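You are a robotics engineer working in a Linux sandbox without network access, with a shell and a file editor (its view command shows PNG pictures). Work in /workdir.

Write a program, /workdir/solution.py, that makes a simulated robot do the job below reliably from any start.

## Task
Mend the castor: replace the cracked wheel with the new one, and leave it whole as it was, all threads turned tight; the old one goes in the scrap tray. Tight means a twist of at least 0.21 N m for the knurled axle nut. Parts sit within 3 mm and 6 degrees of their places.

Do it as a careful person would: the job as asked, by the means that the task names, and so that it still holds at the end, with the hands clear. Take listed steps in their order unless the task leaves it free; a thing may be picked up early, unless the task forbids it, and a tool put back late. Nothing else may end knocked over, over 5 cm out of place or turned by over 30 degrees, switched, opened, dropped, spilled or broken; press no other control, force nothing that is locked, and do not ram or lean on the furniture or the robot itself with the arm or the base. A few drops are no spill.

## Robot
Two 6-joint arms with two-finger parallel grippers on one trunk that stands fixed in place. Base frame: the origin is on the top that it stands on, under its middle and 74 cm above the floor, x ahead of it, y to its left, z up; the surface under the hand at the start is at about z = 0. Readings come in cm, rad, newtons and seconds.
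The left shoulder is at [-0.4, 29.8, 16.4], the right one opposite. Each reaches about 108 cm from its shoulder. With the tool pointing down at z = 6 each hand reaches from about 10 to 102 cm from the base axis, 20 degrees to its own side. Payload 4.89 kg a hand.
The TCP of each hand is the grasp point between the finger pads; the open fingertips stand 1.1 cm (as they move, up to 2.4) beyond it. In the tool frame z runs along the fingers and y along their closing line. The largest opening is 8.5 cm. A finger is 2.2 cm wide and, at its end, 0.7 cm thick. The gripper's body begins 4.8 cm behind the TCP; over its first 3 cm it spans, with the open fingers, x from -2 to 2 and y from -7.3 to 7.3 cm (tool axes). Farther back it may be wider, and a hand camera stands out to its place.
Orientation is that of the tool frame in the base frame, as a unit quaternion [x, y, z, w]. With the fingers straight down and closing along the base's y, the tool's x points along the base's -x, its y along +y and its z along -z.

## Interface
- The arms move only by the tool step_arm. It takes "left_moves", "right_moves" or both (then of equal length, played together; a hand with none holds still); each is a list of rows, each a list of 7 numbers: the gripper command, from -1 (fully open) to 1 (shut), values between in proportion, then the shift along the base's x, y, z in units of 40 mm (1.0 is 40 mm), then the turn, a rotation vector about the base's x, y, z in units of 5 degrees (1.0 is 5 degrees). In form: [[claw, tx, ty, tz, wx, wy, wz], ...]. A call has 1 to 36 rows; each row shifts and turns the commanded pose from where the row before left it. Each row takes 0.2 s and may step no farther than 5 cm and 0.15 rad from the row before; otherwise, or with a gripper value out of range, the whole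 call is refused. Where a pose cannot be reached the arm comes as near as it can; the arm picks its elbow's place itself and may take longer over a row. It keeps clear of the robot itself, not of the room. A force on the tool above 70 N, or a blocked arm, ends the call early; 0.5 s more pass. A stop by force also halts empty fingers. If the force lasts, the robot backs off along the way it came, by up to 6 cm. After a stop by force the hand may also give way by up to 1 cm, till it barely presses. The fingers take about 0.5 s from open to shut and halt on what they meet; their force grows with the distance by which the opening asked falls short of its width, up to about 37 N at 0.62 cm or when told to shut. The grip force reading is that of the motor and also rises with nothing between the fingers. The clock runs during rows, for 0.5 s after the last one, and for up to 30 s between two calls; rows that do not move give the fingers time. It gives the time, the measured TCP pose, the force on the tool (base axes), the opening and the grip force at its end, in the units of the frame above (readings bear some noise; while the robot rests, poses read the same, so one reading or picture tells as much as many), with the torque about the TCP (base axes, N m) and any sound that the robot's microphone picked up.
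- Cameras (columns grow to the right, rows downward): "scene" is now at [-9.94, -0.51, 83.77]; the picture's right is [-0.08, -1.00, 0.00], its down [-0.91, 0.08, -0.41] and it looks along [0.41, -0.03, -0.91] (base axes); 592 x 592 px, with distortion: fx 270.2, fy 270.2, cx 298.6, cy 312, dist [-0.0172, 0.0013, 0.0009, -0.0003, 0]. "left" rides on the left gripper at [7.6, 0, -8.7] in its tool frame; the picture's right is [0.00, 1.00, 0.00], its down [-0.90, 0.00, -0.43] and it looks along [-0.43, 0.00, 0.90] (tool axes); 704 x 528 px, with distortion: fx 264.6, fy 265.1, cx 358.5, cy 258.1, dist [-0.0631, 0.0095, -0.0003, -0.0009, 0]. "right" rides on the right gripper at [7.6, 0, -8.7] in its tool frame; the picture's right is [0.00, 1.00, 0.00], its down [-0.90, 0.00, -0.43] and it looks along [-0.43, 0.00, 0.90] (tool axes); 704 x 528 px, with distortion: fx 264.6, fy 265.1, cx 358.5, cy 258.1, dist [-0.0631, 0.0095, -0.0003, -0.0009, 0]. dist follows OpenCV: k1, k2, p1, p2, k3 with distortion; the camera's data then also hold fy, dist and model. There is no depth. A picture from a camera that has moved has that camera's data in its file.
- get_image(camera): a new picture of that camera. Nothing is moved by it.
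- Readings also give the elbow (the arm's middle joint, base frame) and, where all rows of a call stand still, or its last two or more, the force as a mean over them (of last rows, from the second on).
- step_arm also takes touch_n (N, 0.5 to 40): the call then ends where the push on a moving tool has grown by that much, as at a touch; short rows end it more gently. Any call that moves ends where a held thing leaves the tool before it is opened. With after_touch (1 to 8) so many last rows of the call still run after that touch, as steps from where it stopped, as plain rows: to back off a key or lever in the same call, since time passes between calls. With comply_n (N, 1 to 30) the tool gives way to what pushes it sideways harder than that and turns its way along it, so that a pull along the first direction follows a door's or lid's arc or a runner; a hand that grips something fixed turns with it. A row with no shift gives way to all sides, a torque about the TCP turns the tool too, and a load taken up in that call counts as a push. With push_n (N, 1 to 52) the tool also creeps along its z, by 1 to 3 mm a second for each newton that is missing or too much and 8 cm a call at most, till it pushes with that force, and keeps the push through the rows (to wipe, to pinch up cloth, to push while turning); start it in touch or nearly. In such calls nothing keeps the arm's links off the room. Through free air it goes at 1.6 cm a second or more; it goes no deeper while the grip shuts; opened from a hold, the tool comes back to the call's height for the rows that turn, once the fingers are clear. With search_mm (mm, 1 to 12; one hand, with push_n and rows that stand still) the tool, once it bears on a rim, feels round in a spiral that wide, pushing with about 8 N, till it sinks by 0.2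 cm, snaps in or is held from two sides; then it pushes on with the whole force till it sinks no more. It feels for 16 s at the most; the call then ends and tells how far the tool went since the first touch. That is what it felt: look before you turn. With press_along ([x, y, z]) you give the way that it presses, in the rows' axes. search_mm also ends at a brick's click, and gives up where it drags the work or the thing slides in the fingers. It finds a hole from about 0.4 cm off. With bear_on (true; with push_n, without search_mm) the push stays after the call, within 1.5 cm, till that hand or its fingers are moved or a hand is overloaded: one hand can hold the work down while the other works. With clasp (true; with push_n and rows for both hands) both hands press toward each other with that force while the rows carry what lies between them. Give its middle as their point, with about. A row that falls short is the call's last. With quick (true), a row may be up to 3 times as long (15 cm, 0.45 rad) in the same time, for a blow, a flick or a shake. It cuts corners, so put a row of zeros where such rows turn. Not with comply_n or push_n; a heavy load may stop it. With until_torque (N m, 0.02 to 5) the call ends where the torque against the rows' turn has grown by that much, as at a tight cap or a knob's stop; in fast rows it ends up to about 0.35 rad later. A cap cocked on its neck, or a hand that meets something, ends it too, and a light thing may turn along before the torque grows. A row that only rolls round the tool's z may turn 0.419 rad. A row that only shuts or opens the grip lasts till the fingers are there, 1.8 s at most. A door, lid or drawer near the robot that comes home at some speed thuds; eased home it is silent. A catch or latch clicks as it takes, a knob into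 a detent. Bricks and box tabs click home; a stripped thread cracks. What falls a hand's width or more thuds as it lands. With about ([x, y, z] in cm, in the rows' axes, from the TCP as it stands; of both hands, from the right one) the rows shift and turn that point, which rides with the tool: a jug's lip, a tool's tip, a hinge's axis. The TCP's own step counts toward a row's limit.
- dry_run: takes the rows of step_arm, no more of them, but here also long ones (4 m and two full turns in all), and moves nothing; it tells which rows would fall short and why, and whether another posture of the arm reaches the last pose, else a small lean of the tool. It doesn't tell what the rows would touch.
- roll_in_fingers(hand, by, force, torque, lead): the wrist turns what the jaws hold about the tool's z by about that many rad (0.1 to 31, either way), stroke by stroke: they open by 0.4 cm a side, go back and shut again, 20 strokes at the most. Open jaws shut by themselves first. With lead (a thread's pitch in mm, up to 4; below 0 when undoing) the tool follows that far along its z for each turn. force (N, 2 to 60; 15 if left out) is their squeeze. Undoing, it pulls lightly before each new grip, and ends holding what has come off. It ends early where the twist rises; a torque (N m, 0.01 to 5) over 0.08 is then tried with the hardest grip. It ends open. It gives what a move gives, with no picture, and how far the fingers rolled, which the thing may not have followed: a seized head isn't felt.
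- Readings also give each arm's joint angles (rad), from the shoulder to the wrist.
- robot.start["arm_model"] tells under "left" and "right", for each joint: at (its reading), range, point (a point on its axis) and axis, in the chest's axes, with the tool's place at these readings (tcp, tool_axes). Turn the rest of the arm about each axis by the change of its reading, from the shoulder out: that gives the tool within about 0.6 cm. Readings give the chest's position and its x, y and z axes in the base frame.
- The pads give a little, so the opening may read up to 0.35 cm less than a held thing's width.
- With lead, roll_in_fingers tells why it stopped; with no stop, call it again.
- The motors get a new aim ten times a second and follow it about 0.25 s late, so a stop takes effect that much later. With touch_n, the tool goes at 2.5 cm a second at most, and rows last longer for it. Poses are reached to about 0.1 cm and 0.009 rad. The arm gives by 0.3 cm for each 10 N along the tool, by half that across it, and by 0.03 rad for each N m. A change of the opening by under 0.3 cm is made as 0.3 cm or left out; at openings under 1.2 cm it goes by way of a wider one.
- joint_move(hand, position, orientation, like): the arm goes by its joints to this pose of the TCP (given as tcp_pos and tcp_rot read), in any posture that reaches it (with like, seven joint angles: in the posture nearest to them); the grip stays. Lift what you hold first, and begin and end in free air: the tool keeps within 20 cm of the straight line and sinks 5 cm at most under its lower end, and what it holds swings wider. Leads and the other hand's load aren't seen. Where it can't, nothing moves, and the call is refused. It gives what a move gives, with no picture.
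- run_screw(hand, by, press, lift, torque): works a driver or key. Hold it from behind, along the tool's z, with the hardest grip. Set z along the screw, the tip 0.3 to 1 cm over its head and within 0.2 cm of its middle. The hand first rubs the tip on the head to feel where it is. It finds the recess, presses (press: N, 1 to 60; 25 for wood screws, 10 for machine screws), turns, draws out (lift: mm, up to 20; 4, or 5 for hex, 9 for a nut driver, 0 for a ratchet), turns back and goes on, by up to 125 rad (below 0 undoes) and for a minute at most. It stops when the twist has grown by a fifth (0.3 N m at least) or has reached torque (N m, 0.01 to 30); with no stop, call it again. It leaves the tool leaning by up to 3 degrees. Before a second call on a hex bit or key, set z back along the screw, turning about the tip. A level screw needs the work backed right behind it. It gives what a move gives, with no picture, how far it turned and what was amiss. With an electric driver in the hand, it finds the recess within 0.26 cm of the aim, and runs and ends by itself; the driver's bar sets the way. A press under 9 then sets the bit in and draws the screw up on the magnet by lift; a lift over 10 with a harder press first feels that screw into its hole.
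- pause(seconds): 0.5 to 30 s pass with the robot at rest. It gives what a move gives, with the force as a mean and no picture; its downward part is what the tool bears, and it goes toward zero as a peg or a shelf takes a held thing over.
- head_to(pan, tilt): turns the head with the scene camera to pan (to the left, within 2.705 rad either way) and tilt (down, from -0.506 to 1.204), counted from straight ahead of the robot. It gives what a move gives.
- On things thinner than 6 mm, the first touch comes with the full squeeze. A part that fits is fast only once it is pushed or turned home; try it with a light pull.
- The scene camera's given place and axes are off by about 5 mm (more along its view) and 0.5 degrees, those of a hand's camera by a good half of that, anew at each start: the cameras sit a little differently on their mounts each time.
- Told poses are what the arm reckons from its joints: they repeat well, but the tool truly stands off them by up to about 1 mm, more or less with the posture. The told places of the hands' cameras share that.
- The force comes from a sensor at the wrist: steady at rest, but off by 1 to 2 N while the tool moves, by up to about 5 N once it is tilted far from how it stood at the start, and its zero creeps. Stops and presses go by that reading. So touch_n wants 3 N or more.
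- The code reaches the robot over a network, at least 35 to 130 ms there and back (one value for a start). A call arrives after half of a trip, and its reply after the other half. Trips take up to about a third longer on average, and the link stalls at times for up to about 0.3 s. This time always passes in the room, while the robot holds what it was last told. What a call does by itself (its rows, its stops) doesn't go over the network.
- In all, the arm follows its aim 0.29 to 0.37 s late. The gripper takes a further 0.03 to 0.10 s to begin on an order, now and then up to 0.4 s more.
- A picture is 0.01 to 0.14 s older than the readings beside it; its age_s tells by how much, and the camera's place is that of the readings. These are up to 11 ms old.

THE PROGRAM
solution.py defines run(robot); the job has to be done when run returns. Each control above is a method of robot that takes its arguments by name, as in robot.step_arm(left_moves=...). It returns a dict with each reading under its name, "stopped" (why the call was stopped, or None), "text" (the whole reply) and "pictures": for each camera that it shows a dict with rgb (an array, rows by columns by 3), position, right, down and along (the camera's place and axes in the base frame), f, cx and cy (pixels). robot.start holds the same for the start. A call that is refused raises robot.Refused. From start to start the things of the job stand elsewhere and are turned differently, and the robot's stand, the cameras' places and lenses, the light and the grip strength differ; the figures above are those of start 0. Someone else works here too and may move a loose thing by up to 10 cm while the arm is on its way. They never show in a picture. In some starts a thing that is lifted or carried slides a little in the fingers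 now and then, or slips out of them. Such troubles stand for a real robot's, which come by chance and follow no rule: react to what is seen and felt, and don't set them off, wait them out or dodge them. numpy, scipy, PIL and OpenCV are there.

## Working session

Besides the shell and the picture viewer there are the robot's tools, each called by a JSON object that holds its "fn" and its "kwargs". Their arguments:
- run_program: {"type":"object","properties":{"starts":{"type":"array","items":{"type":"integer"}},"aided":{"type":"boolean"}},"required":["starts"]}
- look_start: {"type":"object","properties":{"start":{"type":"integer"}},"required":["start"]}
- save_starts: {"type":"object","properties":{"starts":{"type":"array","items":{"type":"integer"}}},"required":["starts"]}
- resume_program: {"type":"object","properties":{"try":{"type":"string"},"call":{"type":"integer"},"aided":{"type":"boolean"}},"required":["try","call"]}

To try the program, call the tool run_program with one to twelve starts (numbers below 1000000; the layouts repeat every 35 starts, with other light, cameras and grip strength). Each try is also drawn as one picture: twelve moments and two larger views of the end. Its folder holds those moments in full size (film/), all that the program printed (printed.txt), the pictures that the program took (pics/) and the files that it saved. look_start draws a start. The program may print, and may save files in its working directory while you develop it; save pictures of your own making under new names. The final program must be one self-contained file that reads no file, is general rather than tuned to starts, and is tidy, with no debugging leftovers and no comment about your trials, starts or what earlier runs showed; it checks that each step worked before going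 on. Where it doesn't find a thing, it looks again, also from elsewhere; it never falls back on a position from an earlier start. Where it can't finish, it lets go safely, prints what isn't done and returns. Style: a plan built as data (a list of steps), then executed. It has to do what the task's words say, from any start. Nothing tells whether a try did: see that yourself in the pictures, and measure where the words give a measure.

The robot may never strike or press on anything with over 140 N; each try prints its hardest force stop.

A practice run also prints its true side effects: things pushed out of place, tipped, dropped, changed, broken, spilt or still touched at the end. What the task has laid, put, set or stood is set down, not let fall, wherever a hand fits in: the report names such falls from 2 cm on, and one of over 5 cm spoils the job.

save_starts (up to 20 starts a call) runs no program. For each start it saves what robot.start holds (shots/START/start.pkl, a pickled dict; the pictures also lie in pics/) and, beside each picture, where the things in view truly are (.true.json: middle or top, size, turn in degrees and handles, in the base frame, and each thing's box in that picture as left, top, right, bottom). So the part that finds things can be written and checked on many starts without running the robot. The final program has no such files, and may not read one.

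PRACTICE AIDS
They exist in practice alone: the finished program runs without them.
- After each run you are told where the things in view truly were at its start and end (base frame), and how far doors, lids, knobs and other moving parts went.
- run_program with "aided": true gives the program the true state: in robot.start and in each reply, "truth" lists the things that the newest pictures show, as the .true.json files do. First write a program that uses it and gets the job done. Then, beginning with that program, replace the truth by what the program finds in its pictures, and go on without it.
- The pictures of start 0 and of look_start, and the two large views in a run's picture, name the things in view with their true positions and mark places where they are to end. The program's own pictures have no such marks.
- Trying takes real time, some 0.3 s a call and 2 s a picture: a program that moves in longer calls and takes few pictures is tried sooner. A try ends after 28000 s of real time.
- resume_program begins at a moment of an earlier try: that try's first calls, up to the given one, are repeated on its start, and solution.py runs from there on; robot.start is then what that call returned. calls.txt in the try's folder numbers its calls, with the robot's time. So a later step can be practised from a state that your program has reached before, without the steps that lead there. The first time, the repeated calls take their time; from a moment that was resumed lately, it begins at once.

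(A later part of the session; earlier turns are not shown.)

```bash
cd /workdir && awk '/STEP 17/,0' runs/021_start26/log.txt | grep -v "search\|colours" | cut -c1-170 | tail -n +14; cat runs/021_start26/printed.txt
```

```text
     align [47.772 25.348  0.   ] yaw 0.000 tilt 0.000 agree 0.05 change [-0.017  0.032  0.   ] [0. 0. 0.]
     align [39.693 13.45   0.   ] yaw -0.000 tilt 0.000 agree 0.05 change [ 0.004 -0.166  0.   ] [ 0.  0. -0.]
     align [43.007 24.08   0.   ] yaw -0.786 tilt 0.000 agree 0.83 change [ 0.038 -0.013  0.   ] [0. 0. 0.]
  #521 t697 l1  [43.03, 24.11, 4.95] y-0.721 t0.004 F [-1.0, -0.3, 1.6] Tz -0.01 o 4.28  
  #522 t698 l1  [43.06, 24.09, 5.24] y-0.722 t0.004 F [-1.0, 0.0, 1.0] Tz 0.0 o 4.28  
  #523 t699 l1  [43.03, 24.08, 4.94] y-0.722 t0.004 F [-1.1, -0.3, 1.6] Tz 0.01 o 4.28  
  #524 t699 l1  [43.05, 24.13, 4.64] y-0.721 t0.004 F [-0.7, -0.1, 1.4] Tz 0.0 o 4.28  
  #525 t700 l1  [43.04, 24.02, 4.27] y-0.722 t0.004 F [-1.0, 0.0, 1.6] Tz -0.01 o 4.28  
  #526 t702 l6 {'touch_n': 4.0} [43.0, 23.98, 2.65] y-0.721 t0.006 F [-0.5, -0.3, 1.7] Tz 0.01 o 4.28  
  #527 t703 l2  [43.0, 23.97, 2.65] y-0.722 t0.006 F [-0.8, -0.9, 1.8] Tz 0.01 o 2.88  
  #528 t706 l7 {'touch_n': 12} [43.01, 24.0, 5.61] y-0.722 t0.006 F [-0.3, -0.1, 0.2] Tz -0.01 o 2.88  
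  #529 t707 l4  [42.98, 24.01, 18.05] y-0.721 t0.006 F [-0.7, -0.1, 0.0] Tz -0.04 o 2.88  
  #531 image left (shot 7)
     align [42.973 24.024 15.37 ] yaw -0.724 tilt 0.002 agree 0.85 change [ 0.038 -0.094 -0.   ] [ 0. -0. -0.]
     align [42.981 24.017 15.371] yaw -0.724 tilt 0.015 agree 0.90 change [ 0.049 -0.094  0.002] [-0.    -0.015  0.   ]
     in hand [-0.03  -0.013 -0.024] [ 0.     0.006 -0.   ]
     TRUTH knurled axle nut [43.0, 24.1, 16.2] yaw -79.0 tilt 0 [15.4, 17.0]
  #532 t714 l26  [26.77, 14.11, 18.04] y2.062 t0.006 F [-0.7, 0.1, 0.9] Tz -0.01 o 2.84  
  #534 image left (shot 8)
     align [26.865 13.925 15.36 ] yaw 2.062 tilt 0.003 agree 0.61 change [-0.186  0.013 -0.   ] [-0.  0.  0.]
     align [26.77  14.096 15.127] yaw 2.062 tilt 0.008 agree 0.80 change [ 0.01   0.015 -0.233] [-0.002 -0.009  0.   ]
     in hand [-0.044  0.007 -0.257] [-0.002 -0.003  0.   ]
     TRUTH knurled axle nut [26.8, 14.1, 16.0] yaw 82.0 tilt 0 [15.1, 16.8]
  #535 t716 l1  [26.83, 14.12, 15.98] y2.062 t0.006 F [-0.9, -0.5, 0.6] Tz 0.01 o 2.84  
  #536 t717 l1  [26.81, 14.12, 15.61] y2.062 t0.006 F [-0.6, -0.4, 1.0] Tz 0.0 o 2.84  
  #537 t718 l1  [26.83, 14.12, 15.39] y2.062 t0.006 F [-0.8, -0.6, 0.8] Tz 0.01 o 2.84  
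  #538 t719 l1  [26.79, 14.13, 14.99] y2.062 t0.004 F [-0.9, -0.8, 0.8] Tz -0.02 o 2.84  
  #539 t720 l1  [26.78, 14.13, 14.98] y2.062 t0.004 F [-0.9, -0.6, 0.9] Tz -0.01 o 2.84  
  #540 t721 l7 {'touch_n': 6} [26.84, 14.15, 14.36] y2.062 t0.004 F [-1.0, 0.9, 1.1] Tz -0.01 o 2.84 the force on the tool changed by as much 
  #541 t722 l1  [26.83, 14.15, 14.4] y2.062 t0.004 F [-0.8, 0.2, 0.7] Tz 0.0 o 2.84  
  #542 t723 l1  [26.82, 14.16, 14.27] y2.062 t0.004 F [-0.7, -0.1, 0.7] Tz 0.0 o 2.84  
  #543 t727 l14 {'until_torque': 0.15} [26.81, 14.14, 14.19] y-3.132 t0.002 F [0.2, 0.1, -1.4] Tz 0.05 o 2.84  
  #544 t728 l1  [26.81, 14.14, 14.19] y-3.132 t0.002 F [0.0, -0.3, -1.4] Tz 0.02 o 2.84  
  #545 t729 l7 {'touch_n': 5} [26.81, 14.14, 14.19] y-3.132 t0.003 F [-0.8, 0.0, 1.0] Tz 0.02 o 2.84 the force on the tool changed by as much 
  #546 t730 l1  [26.81, 14.14, 14.19] y-3.132 t0.002 F [-0.3, -0.2, 1.7] Tz 0.03 o 2.84  
  #547 t731 l2  [26.81, 14.14, 14.19] y-3.140 t0.002 F [-0.8, -0.3, 1.9] Tz 0.03 o 4.28  
  #548 t734 l14  [26.83, 14.15, 14.18] y2.067 t0.004 F [-0.9, -0.4, 1.6] Tz 0.01 o 4.28  
  #549 t736 l2  [26.85, 14.17, 14.2] y2.067 t0.004 F [0.3, 0.3, 2.6] Tz 0.02 o 2.95  
  #550 t737 l1  [26.85, 14.17, 14.2] y2.067 t0.004 F [0.4, 0.6, 2.2] Tz 0.01 o 2.95  
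  #551 t740 l14 {'until_torque': 0.15} [26.83, 14.16, 14.09] y-3.138 t0.000 F [-0.9, 0.2, 1.4] Tz 0.03 o 2.95  
  #552 t741 l1  [26.83, 14.16, 14.09] y-3.136 t0.000 F [-0.8, 0.2, 1.5] Tz -0.02 o 2.95  
  #553 t742 l2  [26.83, 14.16, 14.09] y-3.136 t0.000 F [-1.0, -0.1, 1.4] Tz 0.0 o 4.28  
  #554 t746 l13  [26.85, 14.18, 14.07] y2.062 t0.002 F [-0.7, -0.2, 1.6] Tz 0.0 o 4.28  
  #555 t747 l2  [26.85, 14.17, 14.08] y2.062 t0.002 F [-0.6, -0.2, 2.1] Tz -0.01 o 3.01  
  #556 t748 l1  [26.85, 14.17, 14.08] y2.062 t0.002 F [-0.6, -0.2, 1.7] Tz 0.0 o 3.01  
  #557 t752 l14 {'until_torque': 0.15} [26.85, 14.14, 13.97] y-3.138 t0.003 F [-0.8, -0.1, 1.8] Tz 0.04 o 3.01  
  #558 t753 l1  [26.85, 14.14, 13.97] y-3.138 t0.003 F [-0.7, -0.1, 1.8] Tz 0.0 o 3.01  
  #559 t754 l2  [26.85, 14.14, 13.96] y-3.138 t0.003 F [-0.7, -0.4, 1.7] Tz 0.01 o 4.28  
  #560 t757 l14  [26.87, 14.15, 13.94] y2.062 t0.002 F [-0.8, -0.7, 1.7] Tz -0.01 o 4.28  
  #561 t759 l2  [26.86, 14.15, 13.96] y2.062 t0.002 F [-1.2, 0.0, 2.7] Tz 0.03 o 2.92  
  #562 t760 l1  [26.86, 14.15, 13.96] y2.062 t0.002 F [-1.2, -0.4, 2.6] Tz 0.03 o 2.92  
  #563 t763 l14 {'until_torque': 0.15} [26.84, 14.14, 13.86] y-3.134 t0.004 F [-1.0, -0.6, 1.7] Tz 0.04 o 2.92  
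  #564 t764 l1  [26.84, 14.14, 13.86] y-3.134 t0.004 F [-1.0, -0.4, 1.9] Tz 0.01 o 2.92  
  #565 t765 l2  [26.84, 14.14, 13.86] y-3.134 t0.004 F [-0.8, -0.8, 1.9] Tz 0.0 o 4.25  
STATE STEP 18 tighten the nut after call 565
  #566 t766 l2  [26.84, 14.14, 13.86] y-3.134 t0.004 F [-0.7, -0.9, 1.8] Tz 0.01 o 4.25  
  #567 t767 l2  [26.83, 14.14, 17.99] y-3.134 t0.007 F [-0.9, -0.3, 1.4] Tz -0.02 o 4.25  
  #568 t775 l36  [26.83, 14.15, 17.97] y1.317 t0.002 F [-0.7, -0.1, 1.5] Tz 0.01 o 4.25  
  #569 t777 l6  [26.83, 14.15, 18.02] y2.062 t0.002 F [-0.9, -0.4, 1.4] Tz 0.01 o 4.25  
  #570 t778 l1  [26.82, 14.19, 16.28] y2.062 t0.002 F [-1.0, -0.5, 1.8] Tz 0.03 o 4.25  
  #571 t779 l1  [26.81, 14.19, 15.97] y2.062 t0.002 F [-1.0, -0.5, 2.1] Tz 0.01 o 4.25  
  #572 t780 l1  [26.78, 14.18, 15.63] y2.062 t0.002 F [-0.9, -0.6, 2.3] Tz 0.0 o 4.25  
  #573 t780 l1  [26.82, 14.13, 15.44] y2.062 t0.002 F [-0.7, -0.5, 2.0] Tz 0.02 o 4.25  
  #574 t782 l6 {'touch_n': 4.0} [26.89, 14.13, 13.72] y2.062 t0.002 F [-1.1, -0.4, 1.7] Tz 0.01 o 4.25  
  #575 t784 l2  [26.89, 14.12, 13.73] y2.062 t0.002 F [-1.7, -0.6, 2.0] Tz 0.0 o 2.84  
  #576 t785 l1  [26.89, 14.12, 13.73] y2.062 t0.002 F [-1.9, -0.1, 4.3] Tz 0.02 o 2.84  
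  #577 t792 l36 {'until_torque': 0.12} [26.87, 14.19, 13.67] y-1.469 t0.006 F [-1.0, 3.9, 2.2] Tz 0.05 o 2.84  
  #578 t796 l17 {'until_torque': 0.12} [26.91, 14.15, 13.64] y-3.134 t0.006 F [2.9, 0.4, 1.9] Tz 0.06 o 2.84  
  #579 t797 l1  [26.91, 14.15, 13.64] y-3.134 t0.006 F [3.1, 0.2, 1.9] Tz 0.05 o 2.84  
  #580 t799 l2  [26.83, 14.13, 13.61] y-3.134 t0.006 F [-1.0, -0.2, 1.9] Tz 0.02 o 4.28  
  #581 t802 l14  [26.85, 14.14, 13.58] y2.067 t0.006 F [-0.7, 0.1, 1.8] Tz -0.01 o 4.28  
  #582 t804 l2  [26.85, 14.14, 13.6] y2.065 t0.002 F [-1.1, 0.0, 2.3] Tz 0.01 o 2.95  
  #583 t804 l1  [26.85, 14.13, 13.6] y2.065 t0.002 F [-1.1, 0.0, 2.4] Tz 0.0 o 2.95  
  #584 t812 l36 {'until_torque': 0.12} [26.85, 14.14, 13.52] y-1.463 t0.006 F [-0.8, -0.7, 1.9] Tz -0.02 o 2.95  
  #585 t817 l17 {'until_torque': 0.12} [26.84, 14.15, 13.49] y-3.134 t0.002 F [0.5, -1.4, 1.2] Tz -0.01 o 2.95  
  #586 t818 l1  [26.84, 14.15, 13.49] y-3.134 t0.002 F [-0.5, -0.4, 1.8] Tz -0.01 o 2.95  
  #587 t820 l2  [26.83, 14.15, 13.47] y-3.134 t0.002 F [-0.7, -0.1, 1.4] Tz 0.01 o 4.25  
  #588 t824 l14  [26.84, 14.16, 13.5] y2.068 t0.004 F [-1.0, -0.1, 2.0] Tz 0.0 o 4.25  
  #589 t825 l2  [26.84, 14.15, 13.52] y2.067 t0.004 F [-1.4, -0.1, 2.1] Tz 0.0 o 3.01  
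  #590 t826 l1  [26.84, 14.15, 13.52] y2.067 t0.004 F [-1.8, 0.3, 5.1] Tz -0.01 o 3.01  
  #591 t835 l36 {'until_torque': 0.12} [26.87, 14.15, 13.45] y-1.463 t0.003 F [-0.3, -0.8, 1.8] Tz 0.04 o 3.01  
  #592 t839 l17 {'until_torque': 0.12} [26.86, 14.15, 13.41] y-3.132 t0.004 F [-0.6, -0.2, 2.4] Tz 0.03 o 3.01  
  #593 t840 l1  [26.86, 14.15, 13.41] y-3.134 t0.004 F [-0.1, -0.8, 2.0] Tz 0.03 o 3.01  
  #594 t841 l2  [26.86, 14.15, 13.41] y-3.134 t0.004 F [-0.7, -0.3, 2.0] Tz 0.0 o 4.28  
  #595 t844 l14  [26.87, 14.16, 13.36] y2.064 t0.002 F [-1.0, 0.0, 1.8] Tz 0.01 o 4.28  
  #596 t846 l2  [26.87, 14.16, 13.37] y2.064 t0.002 F [-1.2, -0.3, 2.0] Tz 0.04 o 2.95  
  #597 t847 l1  [26.87, 14.16, 13.37] y2.064 t0.002 F [-0.9, -0.2, 2.1] Tz 0.05 o 2.95  
  #598 t852 l36 {'until_torque': 0.12} [26.86, 14.15, 13.33] y-0.108 t0.003 F [-0.8, 0.1, 2.2] Tz -0.07 o 2.88 the torque grew by the amount asked; the 
  #599 t853 l2  [26.86, 14.15, 13.32] y-0.108 t0.003 F [-0.7, 0.3, 2.0] Tz -0.01 o 4.28  
  #600 t854 l2  [26.87, 14.14, 13.31] y0.464 t0.003 F [-0.4, -0.1, 1.8] Tz -0.02 o 4.28  
  #601 t856 l2  [26.86, 14.15, 13.32] y0.468 t0.003 F [-1.6, 1.1, 3.6] Tz 0.23 o 2.92  
  #602 t856 l1  [26.87, 14.15, 13.32] y0.452 t0.003 F [0.0, -0.6, 2.2] Tz 0.52 o 2.92  
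  #603 t858 l2  [26.87, 14.15, 13.32] y0.433 t0.003 F [-1.0, 0.1, 2.2] Tz -0.01 o 4.25  
  #604 t859 l2  [26.83, 14.16, 18.01] y0.433 t0.002 F [-0.8, 0.0, 1.3] Tz -0.03 o 4.25  
  #606 image left (shot 9)
     align [26.846 14.143 10.64 ] yaw -0.786 tilt 0.000 agree 0.81 change [0.001 0.002 0.01 ] [ 0.  0. -0.]
     TRUTH knurled axle nut [26.9, 14.1, 11.4] yaw 32.0 tilt 0 [10.6, 12.2]
STATE STEP 19 lift the hand clear after call 606
  #607 t862 l4  [26.78, 14.18, 32.02] y0.433 t0.002 F [-0.6, -0.1, 1.9] Tz 0.01 o 4.25  
     TRUTH new wheel [26.8, 14.1, 4.3] yaw 64.0 tilt 0 [2.9, 5.7]
     TRUTH outer wheel [26.9, 14.1, 7.7] yaw 135.0 tilt 0 [6.2, 9.1]
     TRUTH thread guard [26.9, 14.1, 8.8] yaw 176.0 tilt 0 [8.3, 9.3]
     TRUTH fork plate [29.5, 11.4, 10.2] yaw -135.0 tilt 0 [9.4, 11.0]
     TRUTH thick washer [26.9, 14.2, 10.4] yaw 137.0 tilt 0 [10.1, 10.6]
     TRUTH knurled axle nut [26.9, 14.1, 11.4] yaw 32.0 tilt 0 [10.6, 12.2]
     TRUTH cracked wheel [55.8, 34.1, 1.8] yaw -140.0 tilt 0 [0.4, 3.2]
     TRUTH scrap tray [55.5, 34.3, 0.4] yaw -135.0 tilt None None
     TRUTH leaflet [52.1, -1.1, 13.3] yaw -130.0 tilt 0 [0.0, 26.5]
     TRUTH brake block [27.7, 13.3, 6.0] yaw -135.0 tilt 0 [4.9, 7.0]
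```

View /workdir/runs/021_start26/film.png

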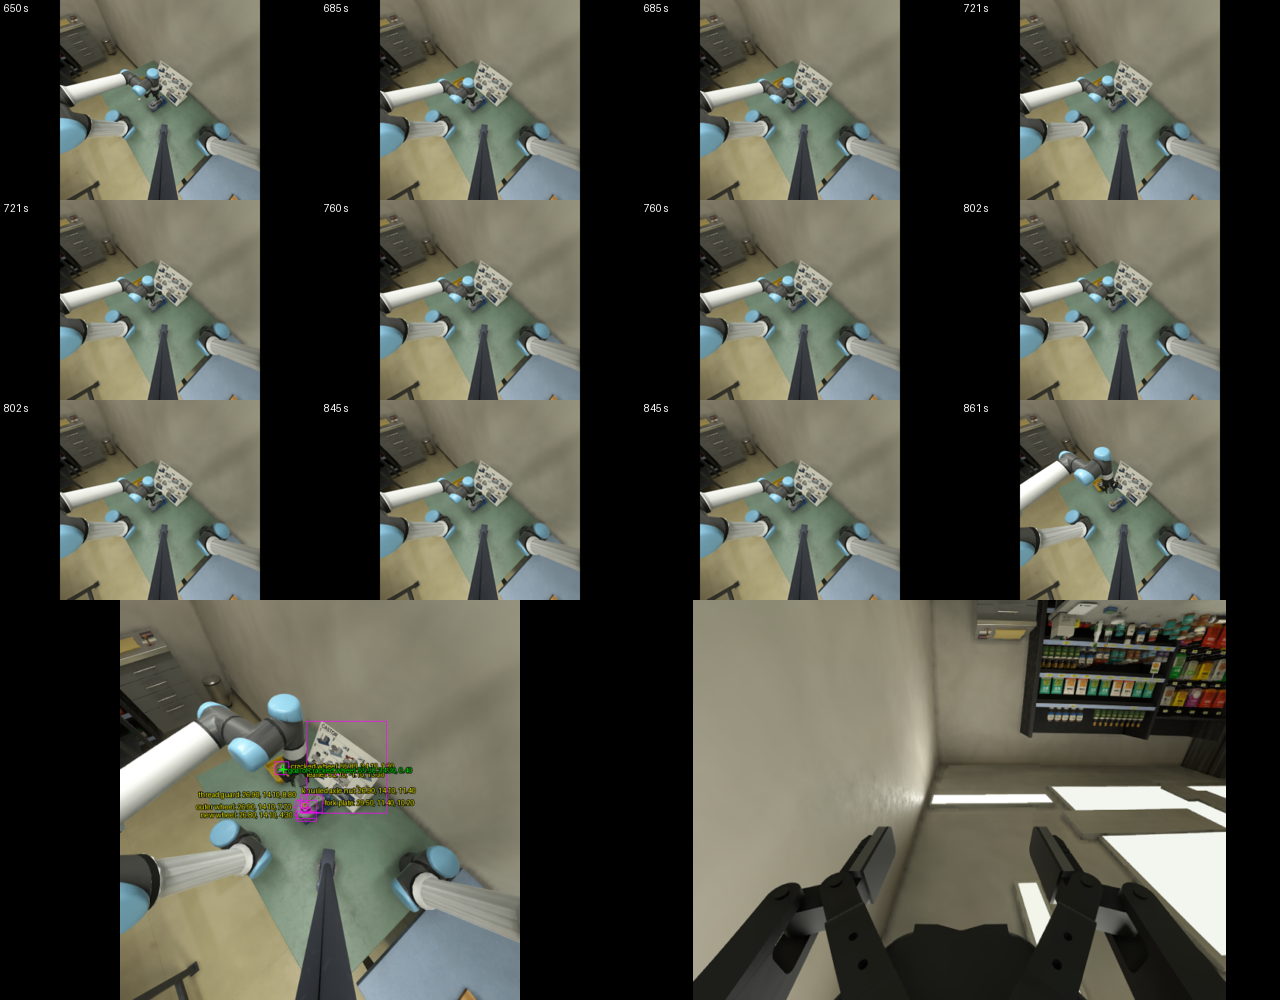

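```bash
cd /workdir && ls && wc -l src/* && cat build.sh && cat src/00* src/10_geometry.py src/20_shapes.py src/25_parts.py
```

```text
__pycache__
build.sh
dev
pics
runs
shots
solution.py
src
start0
summ.py
  222 src/10_geometry.py
   79 src/20_shapes.py
   54 src/25_parts.py
  207 src/30_view.py
   53 src/35_fallen.py
   37 src/40_table.py
  129 src/50_arm.py
  622 src/60_job.py
   51 src/70_plan.py
 1454 total
#!/bin/bash
cd /workdir
if [ $# = 0 ]; then cat src/*.py > solution.py; else cat src/*.py dev/harness.py "$@" > solution.py; fi
python3 -m py_compile solution.py && wc -l solution.py
import functools
import itertools
from dataclasses import dataclass
from typing import Callable

import cv2
import numpy as np
from scipy import ndimage, optimize, spatial
from scipy.spatial.transform import Rotation

UP = np.array([0.0, 0.0, 1.0])


class Trouble(Exception):
    """A step did not work."""


# ---------------------------------------------------------------- poses (4 x 4 matrices, cm)

def pose(place=(0, 0, 0), turn=(0, 0, 0)):
    matrix = np.eye(4)
    matrix[:3, :3] = Rotation.from_rotvec(turn).as_matrix()
    matrix[:3, 3] = place
    return matrix


def level(x, y, z, yaw=0.0):
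    return pose((x, y, z), (0, 0, yaw))


def leaning(angle):
    """A turn about the fingers' closing line; above zero it lifts the hand's camera."""
    return pose(turn=(0, angle, 0))


def at_height(matrix, z):
    return level(0, 0, z - matrix[2, 3]) @ matrix


def raised(matrix, by):
    return level(0, 0, by) @ matrix


def carry(matrix, points):
    return np.asarray(points, float) @ matrix[:3, :3].T + matrix[:3, 3]


def inverse(matrix):
    return np.linalg.inv(matrix)


def yaw_of(matrix):
    return np.arctan2(matrix[1, 0], matrix[0, 0])


def tilt_of(matrix):
    return np.arccos(np.clip(matrix[2, 2], -1, 1))


def turn_of(matrix):
    return Rotation.from_matrix(matrix[:3, :3]).as_rotvec()


def wrap(angle):
    return (angle + np.pi) % (2 * np.pi) - np.pi


def turns(count):
    return np.arange(count) * 2 * np.pi / count


def distance(a, b):
    """Distance between two poses in the table's plane."""
    return float(np.hypot(*(a - b)[:2, 3]))


def alike(a, b):
    change = inverse(a) @ b
    return np.linalg.norm(change[:3, 3]) < 1.0 and np.linalg.norm(turn_of(change)) < 0.3


# ---------------------------------------------------------------- shapes

class Shape:
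    """Edges that show in pictures, solids that hide them, and points of known colour."""

    SPACING = 0.2

    def __init__(self):
        self.points, self.tangents = np.zeros((0, 3)), np.zeros((0, 3))
        self.solids = []
        self.patches = []

    def _edge(self, points, tangents):
        self.points = np.vstack([self.points, points])
        self.tangents = np.vstack([self.tangents, np.broadcast_to(tangents, points.shape)])
        return self

    def circle(self, radius, z, x=0.0, y=0.0):
        count = int(np.clip(2 * np.pi * radius / self.SPACING, 24, 90))
        angle = np.arange(count) * 2 * np.pi / count
        cos, sin, zero = np.cos(angle), np.sin(angle), np.zeros(count)
        return self._edge(np.c_[x + radius * cos, y + radius * sin, z + zero], np.c_[-sin, cos, zero])

    def line(self, a, b):
        a, b = np.array(a, float), np.array(b, float)
        length = np.linalg.norm(b - a)
        count = int(np.clip(length / self.SPACING, 4, 40))
        return self._edge(a + np.outer((np.arange(count) + 1) / (count + 1), b - a), (b - a) / length)

    def rectangle(self, xs, ys, z):
        corners = [(xs[0], ys[0], z), (xs[1], ys[0], z), (xs[1], ys[1], z), (xs[0], ys[1], z)]
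        for a, b in zip(corners, corners[1:] + corners[:1]):
            self.line(a, b)
        return self

    def cylinder(self, radius, zs, x=0.0, rims=()):
        self.solids.append((np.array([x - radius, -radius, zs[0]]), np.array([x + radius, radius, zs[1]]), True))
        for z in rims:
            self.circle(radius, z, x)
        return self

    def box(self, xs, ys, zs, rims=()):
        low, high = np.sort([xs, ys, zs], axis=1).T
        self.solids.append((low, high, False))
        for z in rims:
            self.rectangle(xs, ys, z)
        return self

    def patch(self, colour, points):
        self.patches.append((colour, np.array(points, float)))
        return self

    def band(self, colour, radius, z, count=12):
        angle = np.arange(count) * 2 * np.pi / count
        return self.patch(colour, np.c_[radius * np.cos(angle), radius * np.sin(angle), np.full(count, z)])

    def area(self, colour, xs, ys, z):
        return self.patch(colour, [(x, y, z) for x in xs for y in ys])

    def add(self, other, z):
        """Takes in another shape, raised by z."""
        self._edge(other.points + z * UP, other.tangents)
        self.solids += [(low + z * UP, high + z * UP, is_round) for low, high, is_round in other.solids]
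        return self

    def padded(self, margin):
        shape = Shape()
        shape.solids = [(low - margin, high + margin, is_round) for low, high, is_round in self.solids]
        return shape

    def surface(self):
        """Points all over the solids, at most 1 cm apart."""
        found = []
        for low, high, is_round in self.solids:
            axes = [np.linspace(-1, 1, int(size) + 3) for size in high - low]
            unit = np.stack(np.meshgrid(*axes), -1).reshape(-1, 3)
            unit = unit[np.abs(unit).max(axis=1) == 1]
            if is_round:
                unit[:, :2] /= np.maximum(np.hypot(*unit[:, :2].T), 1)[:, None]
            found.append((low + high) / 2 + unit * (high - low) / 2)
        return np.vstack(found)

    def gap(self, points):
        """Least distance of points from the solids, but for those solids that they all stay above."""
        least = np.inf
        for low, high, is_round in self.solids:
            if high[2] + 0.05 > points[:, 2].min():
                off, half = np.abs(points - (low + high) / 2), (high - low) / 2
                if is_round:
                    off[:, 0], off[:, 1] = np.hypot(off[:, 0], off[:, 1]), 0
                least = min(least, np.linalg.norm(np.maximum(off - half, 0), axis=1).min())
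        return least

    def hides(self, points, eye):
        """Which points lie behind a solid as seen from the eye, all in the shape's frame."""
        ray = eye - points
        ray = np.where(np.abs(ray) < 1e-9, 1e-9, ray)
        hidden = np.zeros(len(points), bool)
        for low, high, is_round in self.solids:
            ends = np.stack([(low + 0.01 - points) / ray, (high - 0.01 - points) / ray])
            enter, leave = ends.min(0).max(1), ends.max(0).min(1)
            if is_round:
                off = points[:, :2] - (low[:2] + high[:2]) / 2
                square = (ray[:, :2] ** 2).sum(1)
                middle = -(off * ray[:, :2]).sum(1) / square
                half = middle ** 2 - ((off ** 2).sum(1) - ((high[0] - low[0]) / 2 - 0.01) ** 2) / square
                half = np.where(half > 0, np.sqrt(np.abs(half)), -1.0)
                enter, leave = np.maximum(enter, middle - half), np.minimum(leave, middle + half)
            hidden |= np.maximum(enter, 0) < np.minimum(leave, 1)
        return hidden


def fingertip(opening):
    """How far the fingertips stand beyond the TCP at this opening."""
    return float(np.interp(opening, [0, 2.0, 3.5, 4.5, 5.5, 6.5, 7.5, 8.5],
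                           [2.36, 2.39, 2.29, 2.14, 1.96, 1.73, 1.44, 1.07]))


def gripper_shape(opening):
    """The gripper in the hand's frame: the tool's, turned so that z is up."""
    tip, half = -fingertip(opening), opening / 2
    shape = Shape().box((-3.9, 3.9), (-4.2, 4.2), (7.4, 14)).box((-2.1, 2.1), (-4.5, 4.5), (4.7, 9))
    for side in (-1, 1):
        shape.box((-1.25, 1.25), (side * (half - 0.12), side * (half + 0.95)), (tip - 0.15, tip + 4.0))
        shape.box((-1.3, 1.3), (side * half, side * (half + 1.8)), (tip + 1.2, tip + 4.2))
        shape.box((-2.1, 2.1), (side * (half - 0.2), side * (half + 3.4)), (tip + 3.6, 9))
        shape.box((-2.1, 2.1), (side * 0.6, side * 7.4), (tip + 5.6, 9))
    return shape


@functools.cache
def hand_points(opening):
    """Points all over the gripper, its camera and the wrist."""
    points = gripper_shape(opening).box((-11, 0), (-3.2, 3.2), (6.2, 14)).cylinder(6.5, (14, 30)).surface()
    return np.maximum(points, (-np.inf, -np.inf, -fingertip(opening)))


def mast_shape():
    """The foot and the pole of the robot's head."""
    shape = Shape().cylinder(5.0, (0, 10)).box((-15, 8.5), (-3.2, 3.2), (9, 13))
    return shape.box((-4, 2.5), (-2.5, 2.5), (13, 50))


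# ---------------------------------------------------------------- the castor and its parts
# A part's origin is at its foot, in the middle of its axle hole; x points to the castor's swivel.

def nut_shape():
    shape = Shape().cylinder(1.49, (0, 1.5), rims=(0, 1.5)).circle(0.46, 1.5).circle(0.46, 0)
    return shape.band("brass", 1.0, 1.5).band("table", 2.5, 0)


def washer_shape():
    shape = Shape().cylinder(1.3, (0, 0.48), rims=(0, 0.48)).circle(0.5, 0.48).circle(0.5, 0)
    return shape.band("steel", 0.9, 0.48).band("table", 2.0, 0)


def plate_shape():
    shape = Shape().box((-1.77, 9.5), (-1.77, 1.77), (0, 0.63), rims=(0.35, 0.63))
    for side in (-1, 1):
        shape.box((2.3, 7.29), (side * 1.46, side * 1.75), (0.63, 1.45), rims=(1.45,))
    shape.circle(0.45, 0.63).circle(0.41, 0.63, x=8.4)
    shape.area("steel", (-1.2, 1.2, 3, 5, 7, 9), (-1.0, 1.0), 0.63)
    return shape.area("table", (-1, 1.5, 4, 6.5, 9), (-2.9, 2.9), 0).area("table", (-2.6, 10.3), (-1, 1), 0)


def guard_shape():
    shape = Shape().cylinder(2.39, (0, 1.0), rims=(0.08, 1.0)).circle(0.58, 1.0)
    return shape.band("black", 1.6, 1.0).band("table", 3.3, 0)


def wheel_shape(colour):
    shape = Shape().cylinder(5.0, (1.0, 1.8), rims=(1.0, 1.8)).circle(4.35, 1.8)
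    shape.cylinder(1.9, (0, 2.74), rims=(2.74,)).circle(1.27, 2.74).circle(0.58, 2.74)
    return shape.band(colour, 2.8, 1.8, 10).band(colour, 4.4, 1.8, 14).band("table", 6.6, 0, 16)


def brake_shape():
    shape = Shape().box((-4.63, -2.33), (-2.1, 2.1), (0.28, 1.87), rims=(0.28, 1.87))
    shape.line((-3.96, -2.1, 1.87), (-3.96, 2.1, 1.87))
    shape.box((-2.6, -0.9), (-0.85, 0.85), (0.8, 1.27)).box((1.1, 5.4), (-0.6, 0.6), (0.8, 1.27))
    for side in (-1, 1):
        shape.line((1.3, side * 0.6, 1.27), (5.2, side * 0.6, 1.27))
    shape.cylinder(1.4, (0.8, 1.27), rims=(1.27,)).circle(0.57, 1.27)
    shape.cylinder(0.82, (0, 2.0), x=6.02, rims=(2.0,)).circle(0.28, 2.0, x=6.02)
    shape.area("red", (-3.1,), (-1.5, -0.5, 0.5, 1.5), 1.87).area("red", (-1.6, 1.6, 2.6, 3.6, 4.6), (0,), 1.27)
    return shape.area("table", (2.5, 4.0, 6.0), (-1.9, 1.9), 0)


def frame_shape():
    """What stays on the table: base plate, post, swivel, clamp block and axle."""
    shape = Shape().box((-4.05, 16.55), (-4.54, 4.54), (0, 0.5), rims=(0, 0.5))
    shape.box((7.4, 9.4), (-1.7, 1.7), (0.5, 9.35), rims=(9.35,))
    shape.box((12.0, 15.0), (-2.3, 2.3), (0.5, 8.0))
    shape.box((9.4, 11.3), (-3.3, 3.3), (2.6, 9.3)).box((-1.8, 9.4), (-1.8, 1.8), (0.5, 2.5))
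    shape.box((14.6, 16.4), (-0.9, 0.9), (5.0, 6.9))
    shape.cylinder(2.4, (2.5, 3.5)).cylinder(0.55, (2.5, 11.6)).cylinder(0.55, (2.5, 7.2), x=6.0)
    shape.area("blue", (5.5, 8, 12.5, 15.5), (-3.8, 3.8), 0.5).area("blue", (13, 14.2), (-1.5, 1.5), 8.0)
    return shape.area("table", (-2, 3, 8, 13), (-7.5, 7.5), 0).area("table", (-7.5,), (-3, 3), 0)


def castor_shape(parts):
    """The whole castor, with these parts on their seats."""
    shape = frame_shape()
    for part in parts:
        shape.add(part.shape, part.seat)
    shape.band("brass", 0.9, 12.2).band("grey", 4.0, 8.2)
    return shape.area("steel", (3, 5, 7, 9), (-0.8, 0.8), 10.1)


def tray_shape():
    shape = Shape().box((-8, 8), (-8, 8), (0, 0.4))
    for side in (-1, 1):
        shape.box((side * 7.6, side * 8), (-8, 8), (0, 4)).box((-8, 8), (side * 7.6, side * 8), (0, 4))
        shape.line((side * 7.95, -7, 4), (side * 7.95, 7, 4)).line((-7, side * 7.95, 4), (7, side * 7.95, 4))
        shape.area("table", (side * 11,), (-5, 0, 5), 0).area("table", (-5, 0, 5), (side * 11,), 0)
        shape.area("yellow", (side * 6.6,), (-6.6, 0, 6.6), 3).area("yellow", (0,), (side * 6.6,), 3)
    return shape


MAST, FRAME = mast_shape(), frame_shape()


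@dataclass(eq=False)
class Part:
    name: str
    shape: Shape
    seat: float = 0.0        # height of its foot on the axle
    width: float = 0.0       # between the fingers
    bite: float = 0.0        # height of the fingertips above its foot
    grip_x: float = 0.0      # where it is gripped, from its axle hole
    is_round: bool = True
    two_sided: bool = True   # either face may be up
    place: str = "seat"      # seat, axle (above its seat), hand, table, tray, astray (seen elsewhere) or lost
    where: np.ndarray = None

    @property
    def grip(self):
        """The hand's pose in the part's frame."""
        return level(self.grip_x, 0, self.bite + fingertip(self.width))

    @property
    def height(self):
        return max(high[2] for _, high, _ in self.shape.solids)

    @property
    def pinch(self):
        """The point midway between those that the fingers press on."""
        return level(self.grip_x, 0, (self.bite + self.height) / 2)

    def attitudes(self):
        """The ways in which it may lie on something after a fall, as poses over its middle."""
        if self.is_round:
            tilts = [(0.0, 0.0), *itertools.product([0.4], turns(6)), *itertools.product([np.pi / 2], turns(16))]
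        else:
            tilts = itertools.product((0.0, 0.3, -0.3), turns(36))
        surface = self.shape.surface()
        for tilt, yaw in tilts:
            turned = level(0, 0, 0, yaw) @ leaning(tilt)
            points = carry(turned, surface)
            yield level(*-(points.min(0) + points.max(0))[:2] / 2, -points[:, 2].min()) @ turned


def make_parts():
    parts = [
        Part("cracked wheel", wheel_shape("brown"), 2.88, 3.78, 2.12),
        Part("brake block", brake_shape(), 4.95, 4.2, 0.5, grip_x=-3.55, is_round=False, two_sided=False),
        Part("outer wheel", wheel_shape("grey"), 6.26, 3.78, 2.12),
        Part("thread guard", guard_shape(), 8.25, 4.76, 0.2, two_sided=False),
        Part("fork plate", plate_shape(), 9.4, 3.6, 0.2, grip_x=4.2, is_round=False, two_sided=False),
        Part("washer", washer_shape(), 10.12, 2.65, 0.08),
        Part("nut", nut_shape(), 10.63, 2.96, 0.3),
        Part("new wheel", wheel_shape("grey"), 2.88, 3.78, 2.12, place="table"),
    ]
    return {part.name: part for part in parts}cat: 'src/00*': No such file or directory
```

```bash
cd /workdir && cat src/30_view.py src/35_fallen.py
```

```text
# ---------------------------------------------------------------- pictures

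# Least and most greenness, warmth and lightness (logarithmic), counted from the table's colour.
COLOURS = {
    "table": ((-0.085, -0.07, -1.4), (0.12, 0.07, 0.7)),
    "grey": ((-0.25, -0.09, -0.5), (-0.085, 0.09, 1.2)),
    "steel": ((-0.25, -0.09, -1.0), (-0.075, 0.11, 1.2)),
    "black": ((-0.30, -0.12, -3.0), (-0.07, 0.12, -0.35)),
    "brass": ((-0.16, 0.11, -0.9), (0.25, 0.65, 1.0)),
    "brown": ((-0.22, 0.10, -1.4), (0.03, 0.45, 0.3)),
    "yellow": ((0.05, 0.38, -1.4), (1.40, 1.90, 0.8)),
    "red": ((-1.20, 0.25, -1.5), (-0.25, 1.20, 0.6)),
    "blue": ((-0.50, -0.80, -1.8), (0.00, -0.13, 0.6)),
}
COLOUR_BLUR = np.array([0.03, 0.04, 0.2])


def told_pose(picture):
    axes = np.stack([picture["right"], picture["down"], picture["along"]], axis=1)
    return pose(picture["position"], Rotation.from_matrix(axes).as_rotvec())


class View:
    """One picture, the camera's nominal pose and its correction, and the table's colour in that camera."""

    def __init__(self, picture, nominal, correction, table_colour=None, blockers=()):
        self.rgb = np.asarray(picture["rgb"])[:, :, :3].astype(np.float32)
        self.nominal, self.correction = nominal, correction
        self.focal = np.array([picture["f"], picture.get("fy", picture["f"])])
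        self.centre = np.array([picture["cx"], picture["cy"]])
        self.dist = np.asarray(picture.get("dist", np.zeros(5)), float)
        self.blockers = blockers
        self._slopes = {}
        red, green, blue = np.log(cv2.GaussianBlur(self.rgb, (0, 0), 0.9) + 4).transpose(2, 0, 1)
        self.colours = np.dstack([green - (red + blue) / 2, (red - blue) / 2, (red + green + blue) / 3])
        self.table_colour = self._commonest_green() if table_colour is None else table_colour

    def _commonest_green(self):
        ahead = np.mgrid[5:70, -45:45, 0:1].reshape(3, -1).T
        colours = sample(self.colours, self.project(ahead[self.sees(ahead)]))
        alike = np.abs(colours[::10, None, :2] - colours[:, :2]).max(axis=2) < 0.035
        best = (alike @ (np.clip(colours[:, 0] - 0.05, 0, 0.12) * (colours[:, 2] > 3.9))).argmax()
        return np.median(colours[alike[best]], axis=0)

    @property
    def camera(self):
        return self.nominal @ pose(self.correction[:3], self.correction[3:])

    def project(self, points):
        """Pixels of points; those behind the camera or far aside land outside the picture."""
        local = carry(inverse(self.camera), points)
        depth = np.maximum(local[..., 2], 1e-3)
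        x, y = local[..., 0] / depth, local[..., 1] / depth
        k1, k2, p1, p2, k3 = self.dist
        r2 = np.minimum(x * x + y * y, 4.0)
        radial = 1 + r2 * (k1 + r2 * (k2 + r2 * k3))
        bent = np.stack([x * radial + 2 * p1 * x * y + p2 * (r2 + 2 * x * x),
                         y * radial + p1 * (r2 + 2 * y * y) + 2 * p2 * x * y], axis=-1)
        return np.where(r2[..., None] < 4.0, bent * self.focal + self.centre, -1e3)

    def inside(self, pixels, margin=3):
        size = np.array(self.rgb.shape[1::-1])
        return ((pixels >= margin) & (pixels < size - 1 - margin)).all(axis=-1)

    def sees(self, points, blockers=()):
        """Which points are in the picture and hidden neither by the gripper nor by the blockers."""
        seen = self.inside(self.project(points))
        for shape, where in [*self.blockers, *blockers]:
            back = inverse(where)
            seen &= ~shape.hides(carry(back, points), carry(back, self.camera[:3, 3]))
        return seen

    def likeness(self, colour, points):
        """From 0 to 1, how much the picture has this colour at the points."""
        low, high = COLOURS[colour]
        found = sample(self.colours, self.project(points)) - self.table_colour
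        return np.clip(0.5 + np.minimum(found - low, high - found) / COLOUR_BLUR, 0, 1).prod(axis=-1)

    def edge_strength(self, pixels, normals, blur):
        """The picture's slope across the given directions, over all three colours."""
        if blur not in self._slopes:
            smooth = cv2.GaussianBlur(np.log(self.rgb + 40), (0, 0), blur)
            self._slopes[blur] = [cv2.Sobel(smooth, cv2.CV_32F, *d) * blur / 8 for d in ((1, 0), (0, 1))]
        dx, dy = (sample(slope, pixels) for slope in self._slopes[blur])
        return np.sqrt(((dx * normals[..., :1] + dy * normals[..., 1:]) ** 2).mean(axis=-1))


def sample(image, pixels):
    """Bilinear values of an image at pixels of any array shape; zero outside it."""
    flat = pixels.reshape(-1, 2).astype(np.float32)
    padded = np.vstack([flat, np.zeros((-len(flat) % 1024 or 1024, 2), np.float32)]).reshape(-1, 1024, 2)
    values = cv2.remap(image, padded, None, cv2.INTER_LINEAR)
    return values.reshape(-1, *image.shape[2:])[:len(flat)].reshape(*pixels.shape[:-1], *image.shape[2:])


def across(directions):
    """Unit normals to directions in a picture."""
    return directions[..., ::-1] * (1, -1) / (np.linalg.norm(directions, axis=-1, keepdims=True) + 1e-12)


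def outline(view, shape, where, blockers=()):
    """The shape's visible edge points (in its own frame), with their pixels and normals."""
    points = carry(where, shape.points)
    seen = view.sees(points, [(shape, where), *blockers])
    pixels = view.project(points[seen])
    ahead = view.project(carry(where, (shape.points + 0.02 * shape.tangents)[seen]))
    return shape.points[seen], pixels, across(ahead - pixels)


def best_shift(view, pixels, normals, span):
    """The shift, by up to span pixels, that lays an outline best on the picture's edges."""
    shifts = np.mgrid[-span:span + 1:1.5, -span:span + 1:1.5].reshape(2, -1).T
    skip = len(pixels) // 250 + 1
    strength = view.edge_strength(pixels[::skip] + shifts[:, None], normals[::skip], 1.3)
    merit = (strength / (strength + 0.05)).sum(axis=1) * (1 - 0.1 * (shifts ** 2).sum(axis=1) / span ** 2)
    return shifts[merit.argmax()]


def match_edges(view, shape, where, reach, blockers=(), span=0):
    """Looks across each visible edge point for the picture's edge, up to reach pixels off."""
    points, pixels, normals = outline(view, shape, where, blockers)
    if span:
        pixels = pixels + best_shift(view, pixels, normals, span)
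    offsets = np.arange(-reach - 0.5, reach + 0.75, 0.5)
    strength = view.edge_strength(pixels[:, None] + offsets[:, None] * normals[:, None], normals[:, None],
                                  0.8 if reach <= 3 else 1.3)
    before, here, after = strength[:, :-2], strength[:, 1:-1], strength[:, 2:]
    merit = np.where((here >= before) & (here > after), here / (here + 0.04), 0.0)
    best = (merit * np.exp(-0.5 * (offsets[1:-1] / (0.7 * reach)) ** 2)).argmax(axis=1)
    before, here, after, merit = (a[np.arange(len(best)), best] for a in (before, here, after, merit))
    offset = offsets[1:-1][best] + 0.25 * np.clip((before - after) / (before - 2 * here + after - 1e-9), -1, 1)
    weight = np.where(merit > 0, here ** 2 / (here ** 2 + 0.02 ** 2), 0.0)
    return points, pixels + offset[:, None] * normals, normals, weight, offset


def agreement(shape, views, where, blockers=(), reach=2):
    """The share of the shape's visible edge points that the pictures bear out."""
    matches = [match_edges(view, shape, where, reach, blockers) for view in views]
    borne = np.concatenate([weight * (np.abs(offset) < reach - 1.1) for *_, weight, offset in matches])
    return float(borne.mean()) if len(borne) >= 20 else 0.0


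def about(where, pivot):
    """A placing that shifts and turns a shape freely about a pivot in its frame."""
    return lambda values: where @ pivot @ pose(values[:3], values[3:]) @ inverse(pivot)


def align(shape, views, placing, spread, span=12, blockers=()):
    """Least-squares fit of a shape's edges to pictures in which it lies up to span pixels off.

    placing(values) gives the shape's pose; the values start at zero and are held there as weakly
    as spread says. Returns the pose and its agreement with the pictures.
    """
    values, spread = np.zeros(len(spread)), np.array(spread, float)

    def matched(reach, within=0):
        where = placing(values)
        return [match_edges(view, shape, where, reach, blockers, within) for view in views]

    def errors(scaled, matches, softness):
        parts, where = [scaled], placing(scaled * spread)
        for view, (points, targets, normals, weight, _) in zip(views, matches):
            error = ((view.project(carry(where, points)) - targets) * normals).sum(axis=1)
            parts.append(np.sign(error) * softness * np.sqrt(weight * np.log1p((error / softness) ** 2)))
        return np.concatenate(parts)

    for reach, within, softness in ((5, span, 4.0), (5, 0, 1.2), (4, 0, 1.0), (3, 0, 0.7), (2, 0, 0.5), (2, 0, 0.5)):
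        values = spread * optimize.least_squares(errors, values / spread, args=(matched(reach, within), softness),
                                                 max_nfev=12).x
    return placing(values), agreement(shape, views, placing(values), blockers)


def colour_fit(shape, views, where, blockers=(), surroundings=True):
    """From 0 to 1, how well the pictures have the shape's colours where they should show."""
    found = {}
    for (colour, points), view in itertools.product(shape.patches, views):
        if surroundings or colour != "table":
            seen = view.sees(carry(where, points + 0.15 * UP), [(shape, where), *blockers])
            found.setdefault(colour, []).extend(view.likeness(colour, carry(where, points))[seen])
    return float(np.prod([np.mean(values or [0.7]) for values in found.values()]) ** (1 / len(found)))


def search(shape, views, middle, radius, yaws=(0.0,), step=0.4, count=3):
    """The likeliest places of a shape on the table, judged by its colours: (merit, pose), best first."""
    inner = int(radius / step)
    rim = int(max(np.hypot(*points[:, :2].T).max() for _, points in shape.patches) / step) + 2
    axis = np.arange(-inner - rim, inner + rim + 1) * step
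    plane = np.stack(np.meshgrid(middle[0] + axis, middle[1] + axis, [0.0], indexing="ij"), -1).reshape(-1, 3)
    totals = {colour: 0.0 for colour, _ in shape.patches}
    for colour, points in shape.patches:
        cells = plane + points[0, 2] * UP
        seen = np.array([view.sees(cells) for view in views])
        likeness = (seen * [view.likeness(colour, cells) for view in views]).sum(axis=0)
        likeness = np.where(seen.any(axis=0), likeness / np.maximum(seen.sum(axis=0), 1), 0.25)
        likeness = likeness.reshape(len(axis), -1).astype(np.float32)
        corners = [np.round(carry(level(0, 0, 0, yaw), points)[:, :2] / step).astype(int) + rim for yaw in yaws]
        totals[colour] += np.array([sum(likeness[i:i + 2 * inner + 1, j:j + 2 * inner + 1] for i, j in turned)
                                    for turned in corners])
    shares = [total / sum(len(p) for c, p in shape.patches if c == colour) for colour, total in totals.items()]
    merit = np.prod(shares, axis=0) ** (1 / len(shares))
    best = ndimage.gaussian_filter(merit.max(axis=0), 1.0)
    peaks = np.argwhere((best == ndimage.maximum_filter(best, int(5 / step))) & (best > 0.3))
    peaks = sorted(peaks, key=lambda peak: -best[tuple(peak)])[:count]
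    return [(float(best[i, j]), level(middle[0] + axis[i + rim], middle[1] + axis[j + rim], 0,
                                      yaws[merit[:, i, j].argmax()])) for i, j in peaks]


def likely_poses(shape, attitude, views, spots, seen):
    """Of the spots, the two on which a shape in this attitude best fits the colours and edges of the views."""
    weights = seen / np.maximum(seen.sum(axis=0), 1)
    colour = shape.patches[0][0]
    coloured = carry(attitude, np.vstack([points for name, points in shape.patches if name == colour]))
    for points, least in ((coloured[:1], 0.3), (coloured, 0.6)):
        share = sum(weight * view.likeness(colour, spots[:, None] + points).mean(axis=1)
                    for view, weight in zip(views, weights))
        keep = np.flatnonzero(share > least)
        if not len(keep):
            return []
        spots, weights, share = spots[keep], weights[:, keep], share[keep]
    skip = len(shape.points) // 50 + 1
    points, ahead = (carry(attitude, (shape.points + step * shape.tangents)[::skip]) for step in (0, 0.05))
    merit = np.zeros(len(spots))
    for view, weight in zip(views, weights):
        pixels = view.project(spots[:, None] + points)
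        strength = view.edge_strength(pixels, across(view.project(spots[:, None] + ahead) - pixels), 1.3)
        merit += weight * share * (strength / (strength + 0.05)).mean(axis=1)
    first = spots[merit.argmax()]
    second = spots[(merit * (np.linalg.norm(spots - first, axis=1) > 1.5)).argmax()]
    return [level(*spot) @ attitude for spot in (first, second)]


def resting_spots(middle, radius, things):
    """Points on the table and on the tops of things, within radius of the middle."""
    cells = np.mgrid[-radius:radius:0.25, -radius:radius:0.25, 0:1].reshape(3, -1).T
    cells = cells[np.hypot(*cells[:, :2].T) < radius] + (*middle[:2, 3], 0)
    spots = [cells]
    for shape, where in things:
        local = carry(inverse(where), cells)[:, :2]
        for low, high, _ in shape.solids:
            spots.append(cells[((local > low[:2]) & (local < high[:2])).all(axis=1)] + (where[2, 3] + high[2]) * UP)
    return np.vstack(spots)


def find_fallen(part, views, spots, things, guesses=()):
    """The pose of a part that lies anyhow on one of the spots, or near a guess; None if the views don't show it."""
    seen = np.array([view.sees(spots + min(part.height, 1.0) * UP, things) for view in views])
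    guesses = [*guesses, *(guess for attitude in part.attitudes()
                           for guess in likely_poses(part.shape, attitude, views, spots, seen))]
    guesses.sort(key=lambda guess: -agreement(part.shape, views, guess, things, reach=3))
    spread = (0.5, 0.5, 0.4, 0.2, 0.2, 1e-6 if part.is_round else 0.1)
    best, best_merit = None, 0.4
    for guess in guesses[:8]:
        where, _ = align(part.shape, views, about(guess, part.pinch), spread, 6, things)
        share = np.mean(sorted(agreement(part.shape, [view], where, things) for view in views)[-2:])
        merit = share * colour_fit(part.shape, views, where, things, surroundings=False)
        if merit > best_merit:
            best, best_merit = where, merit
    return best
```

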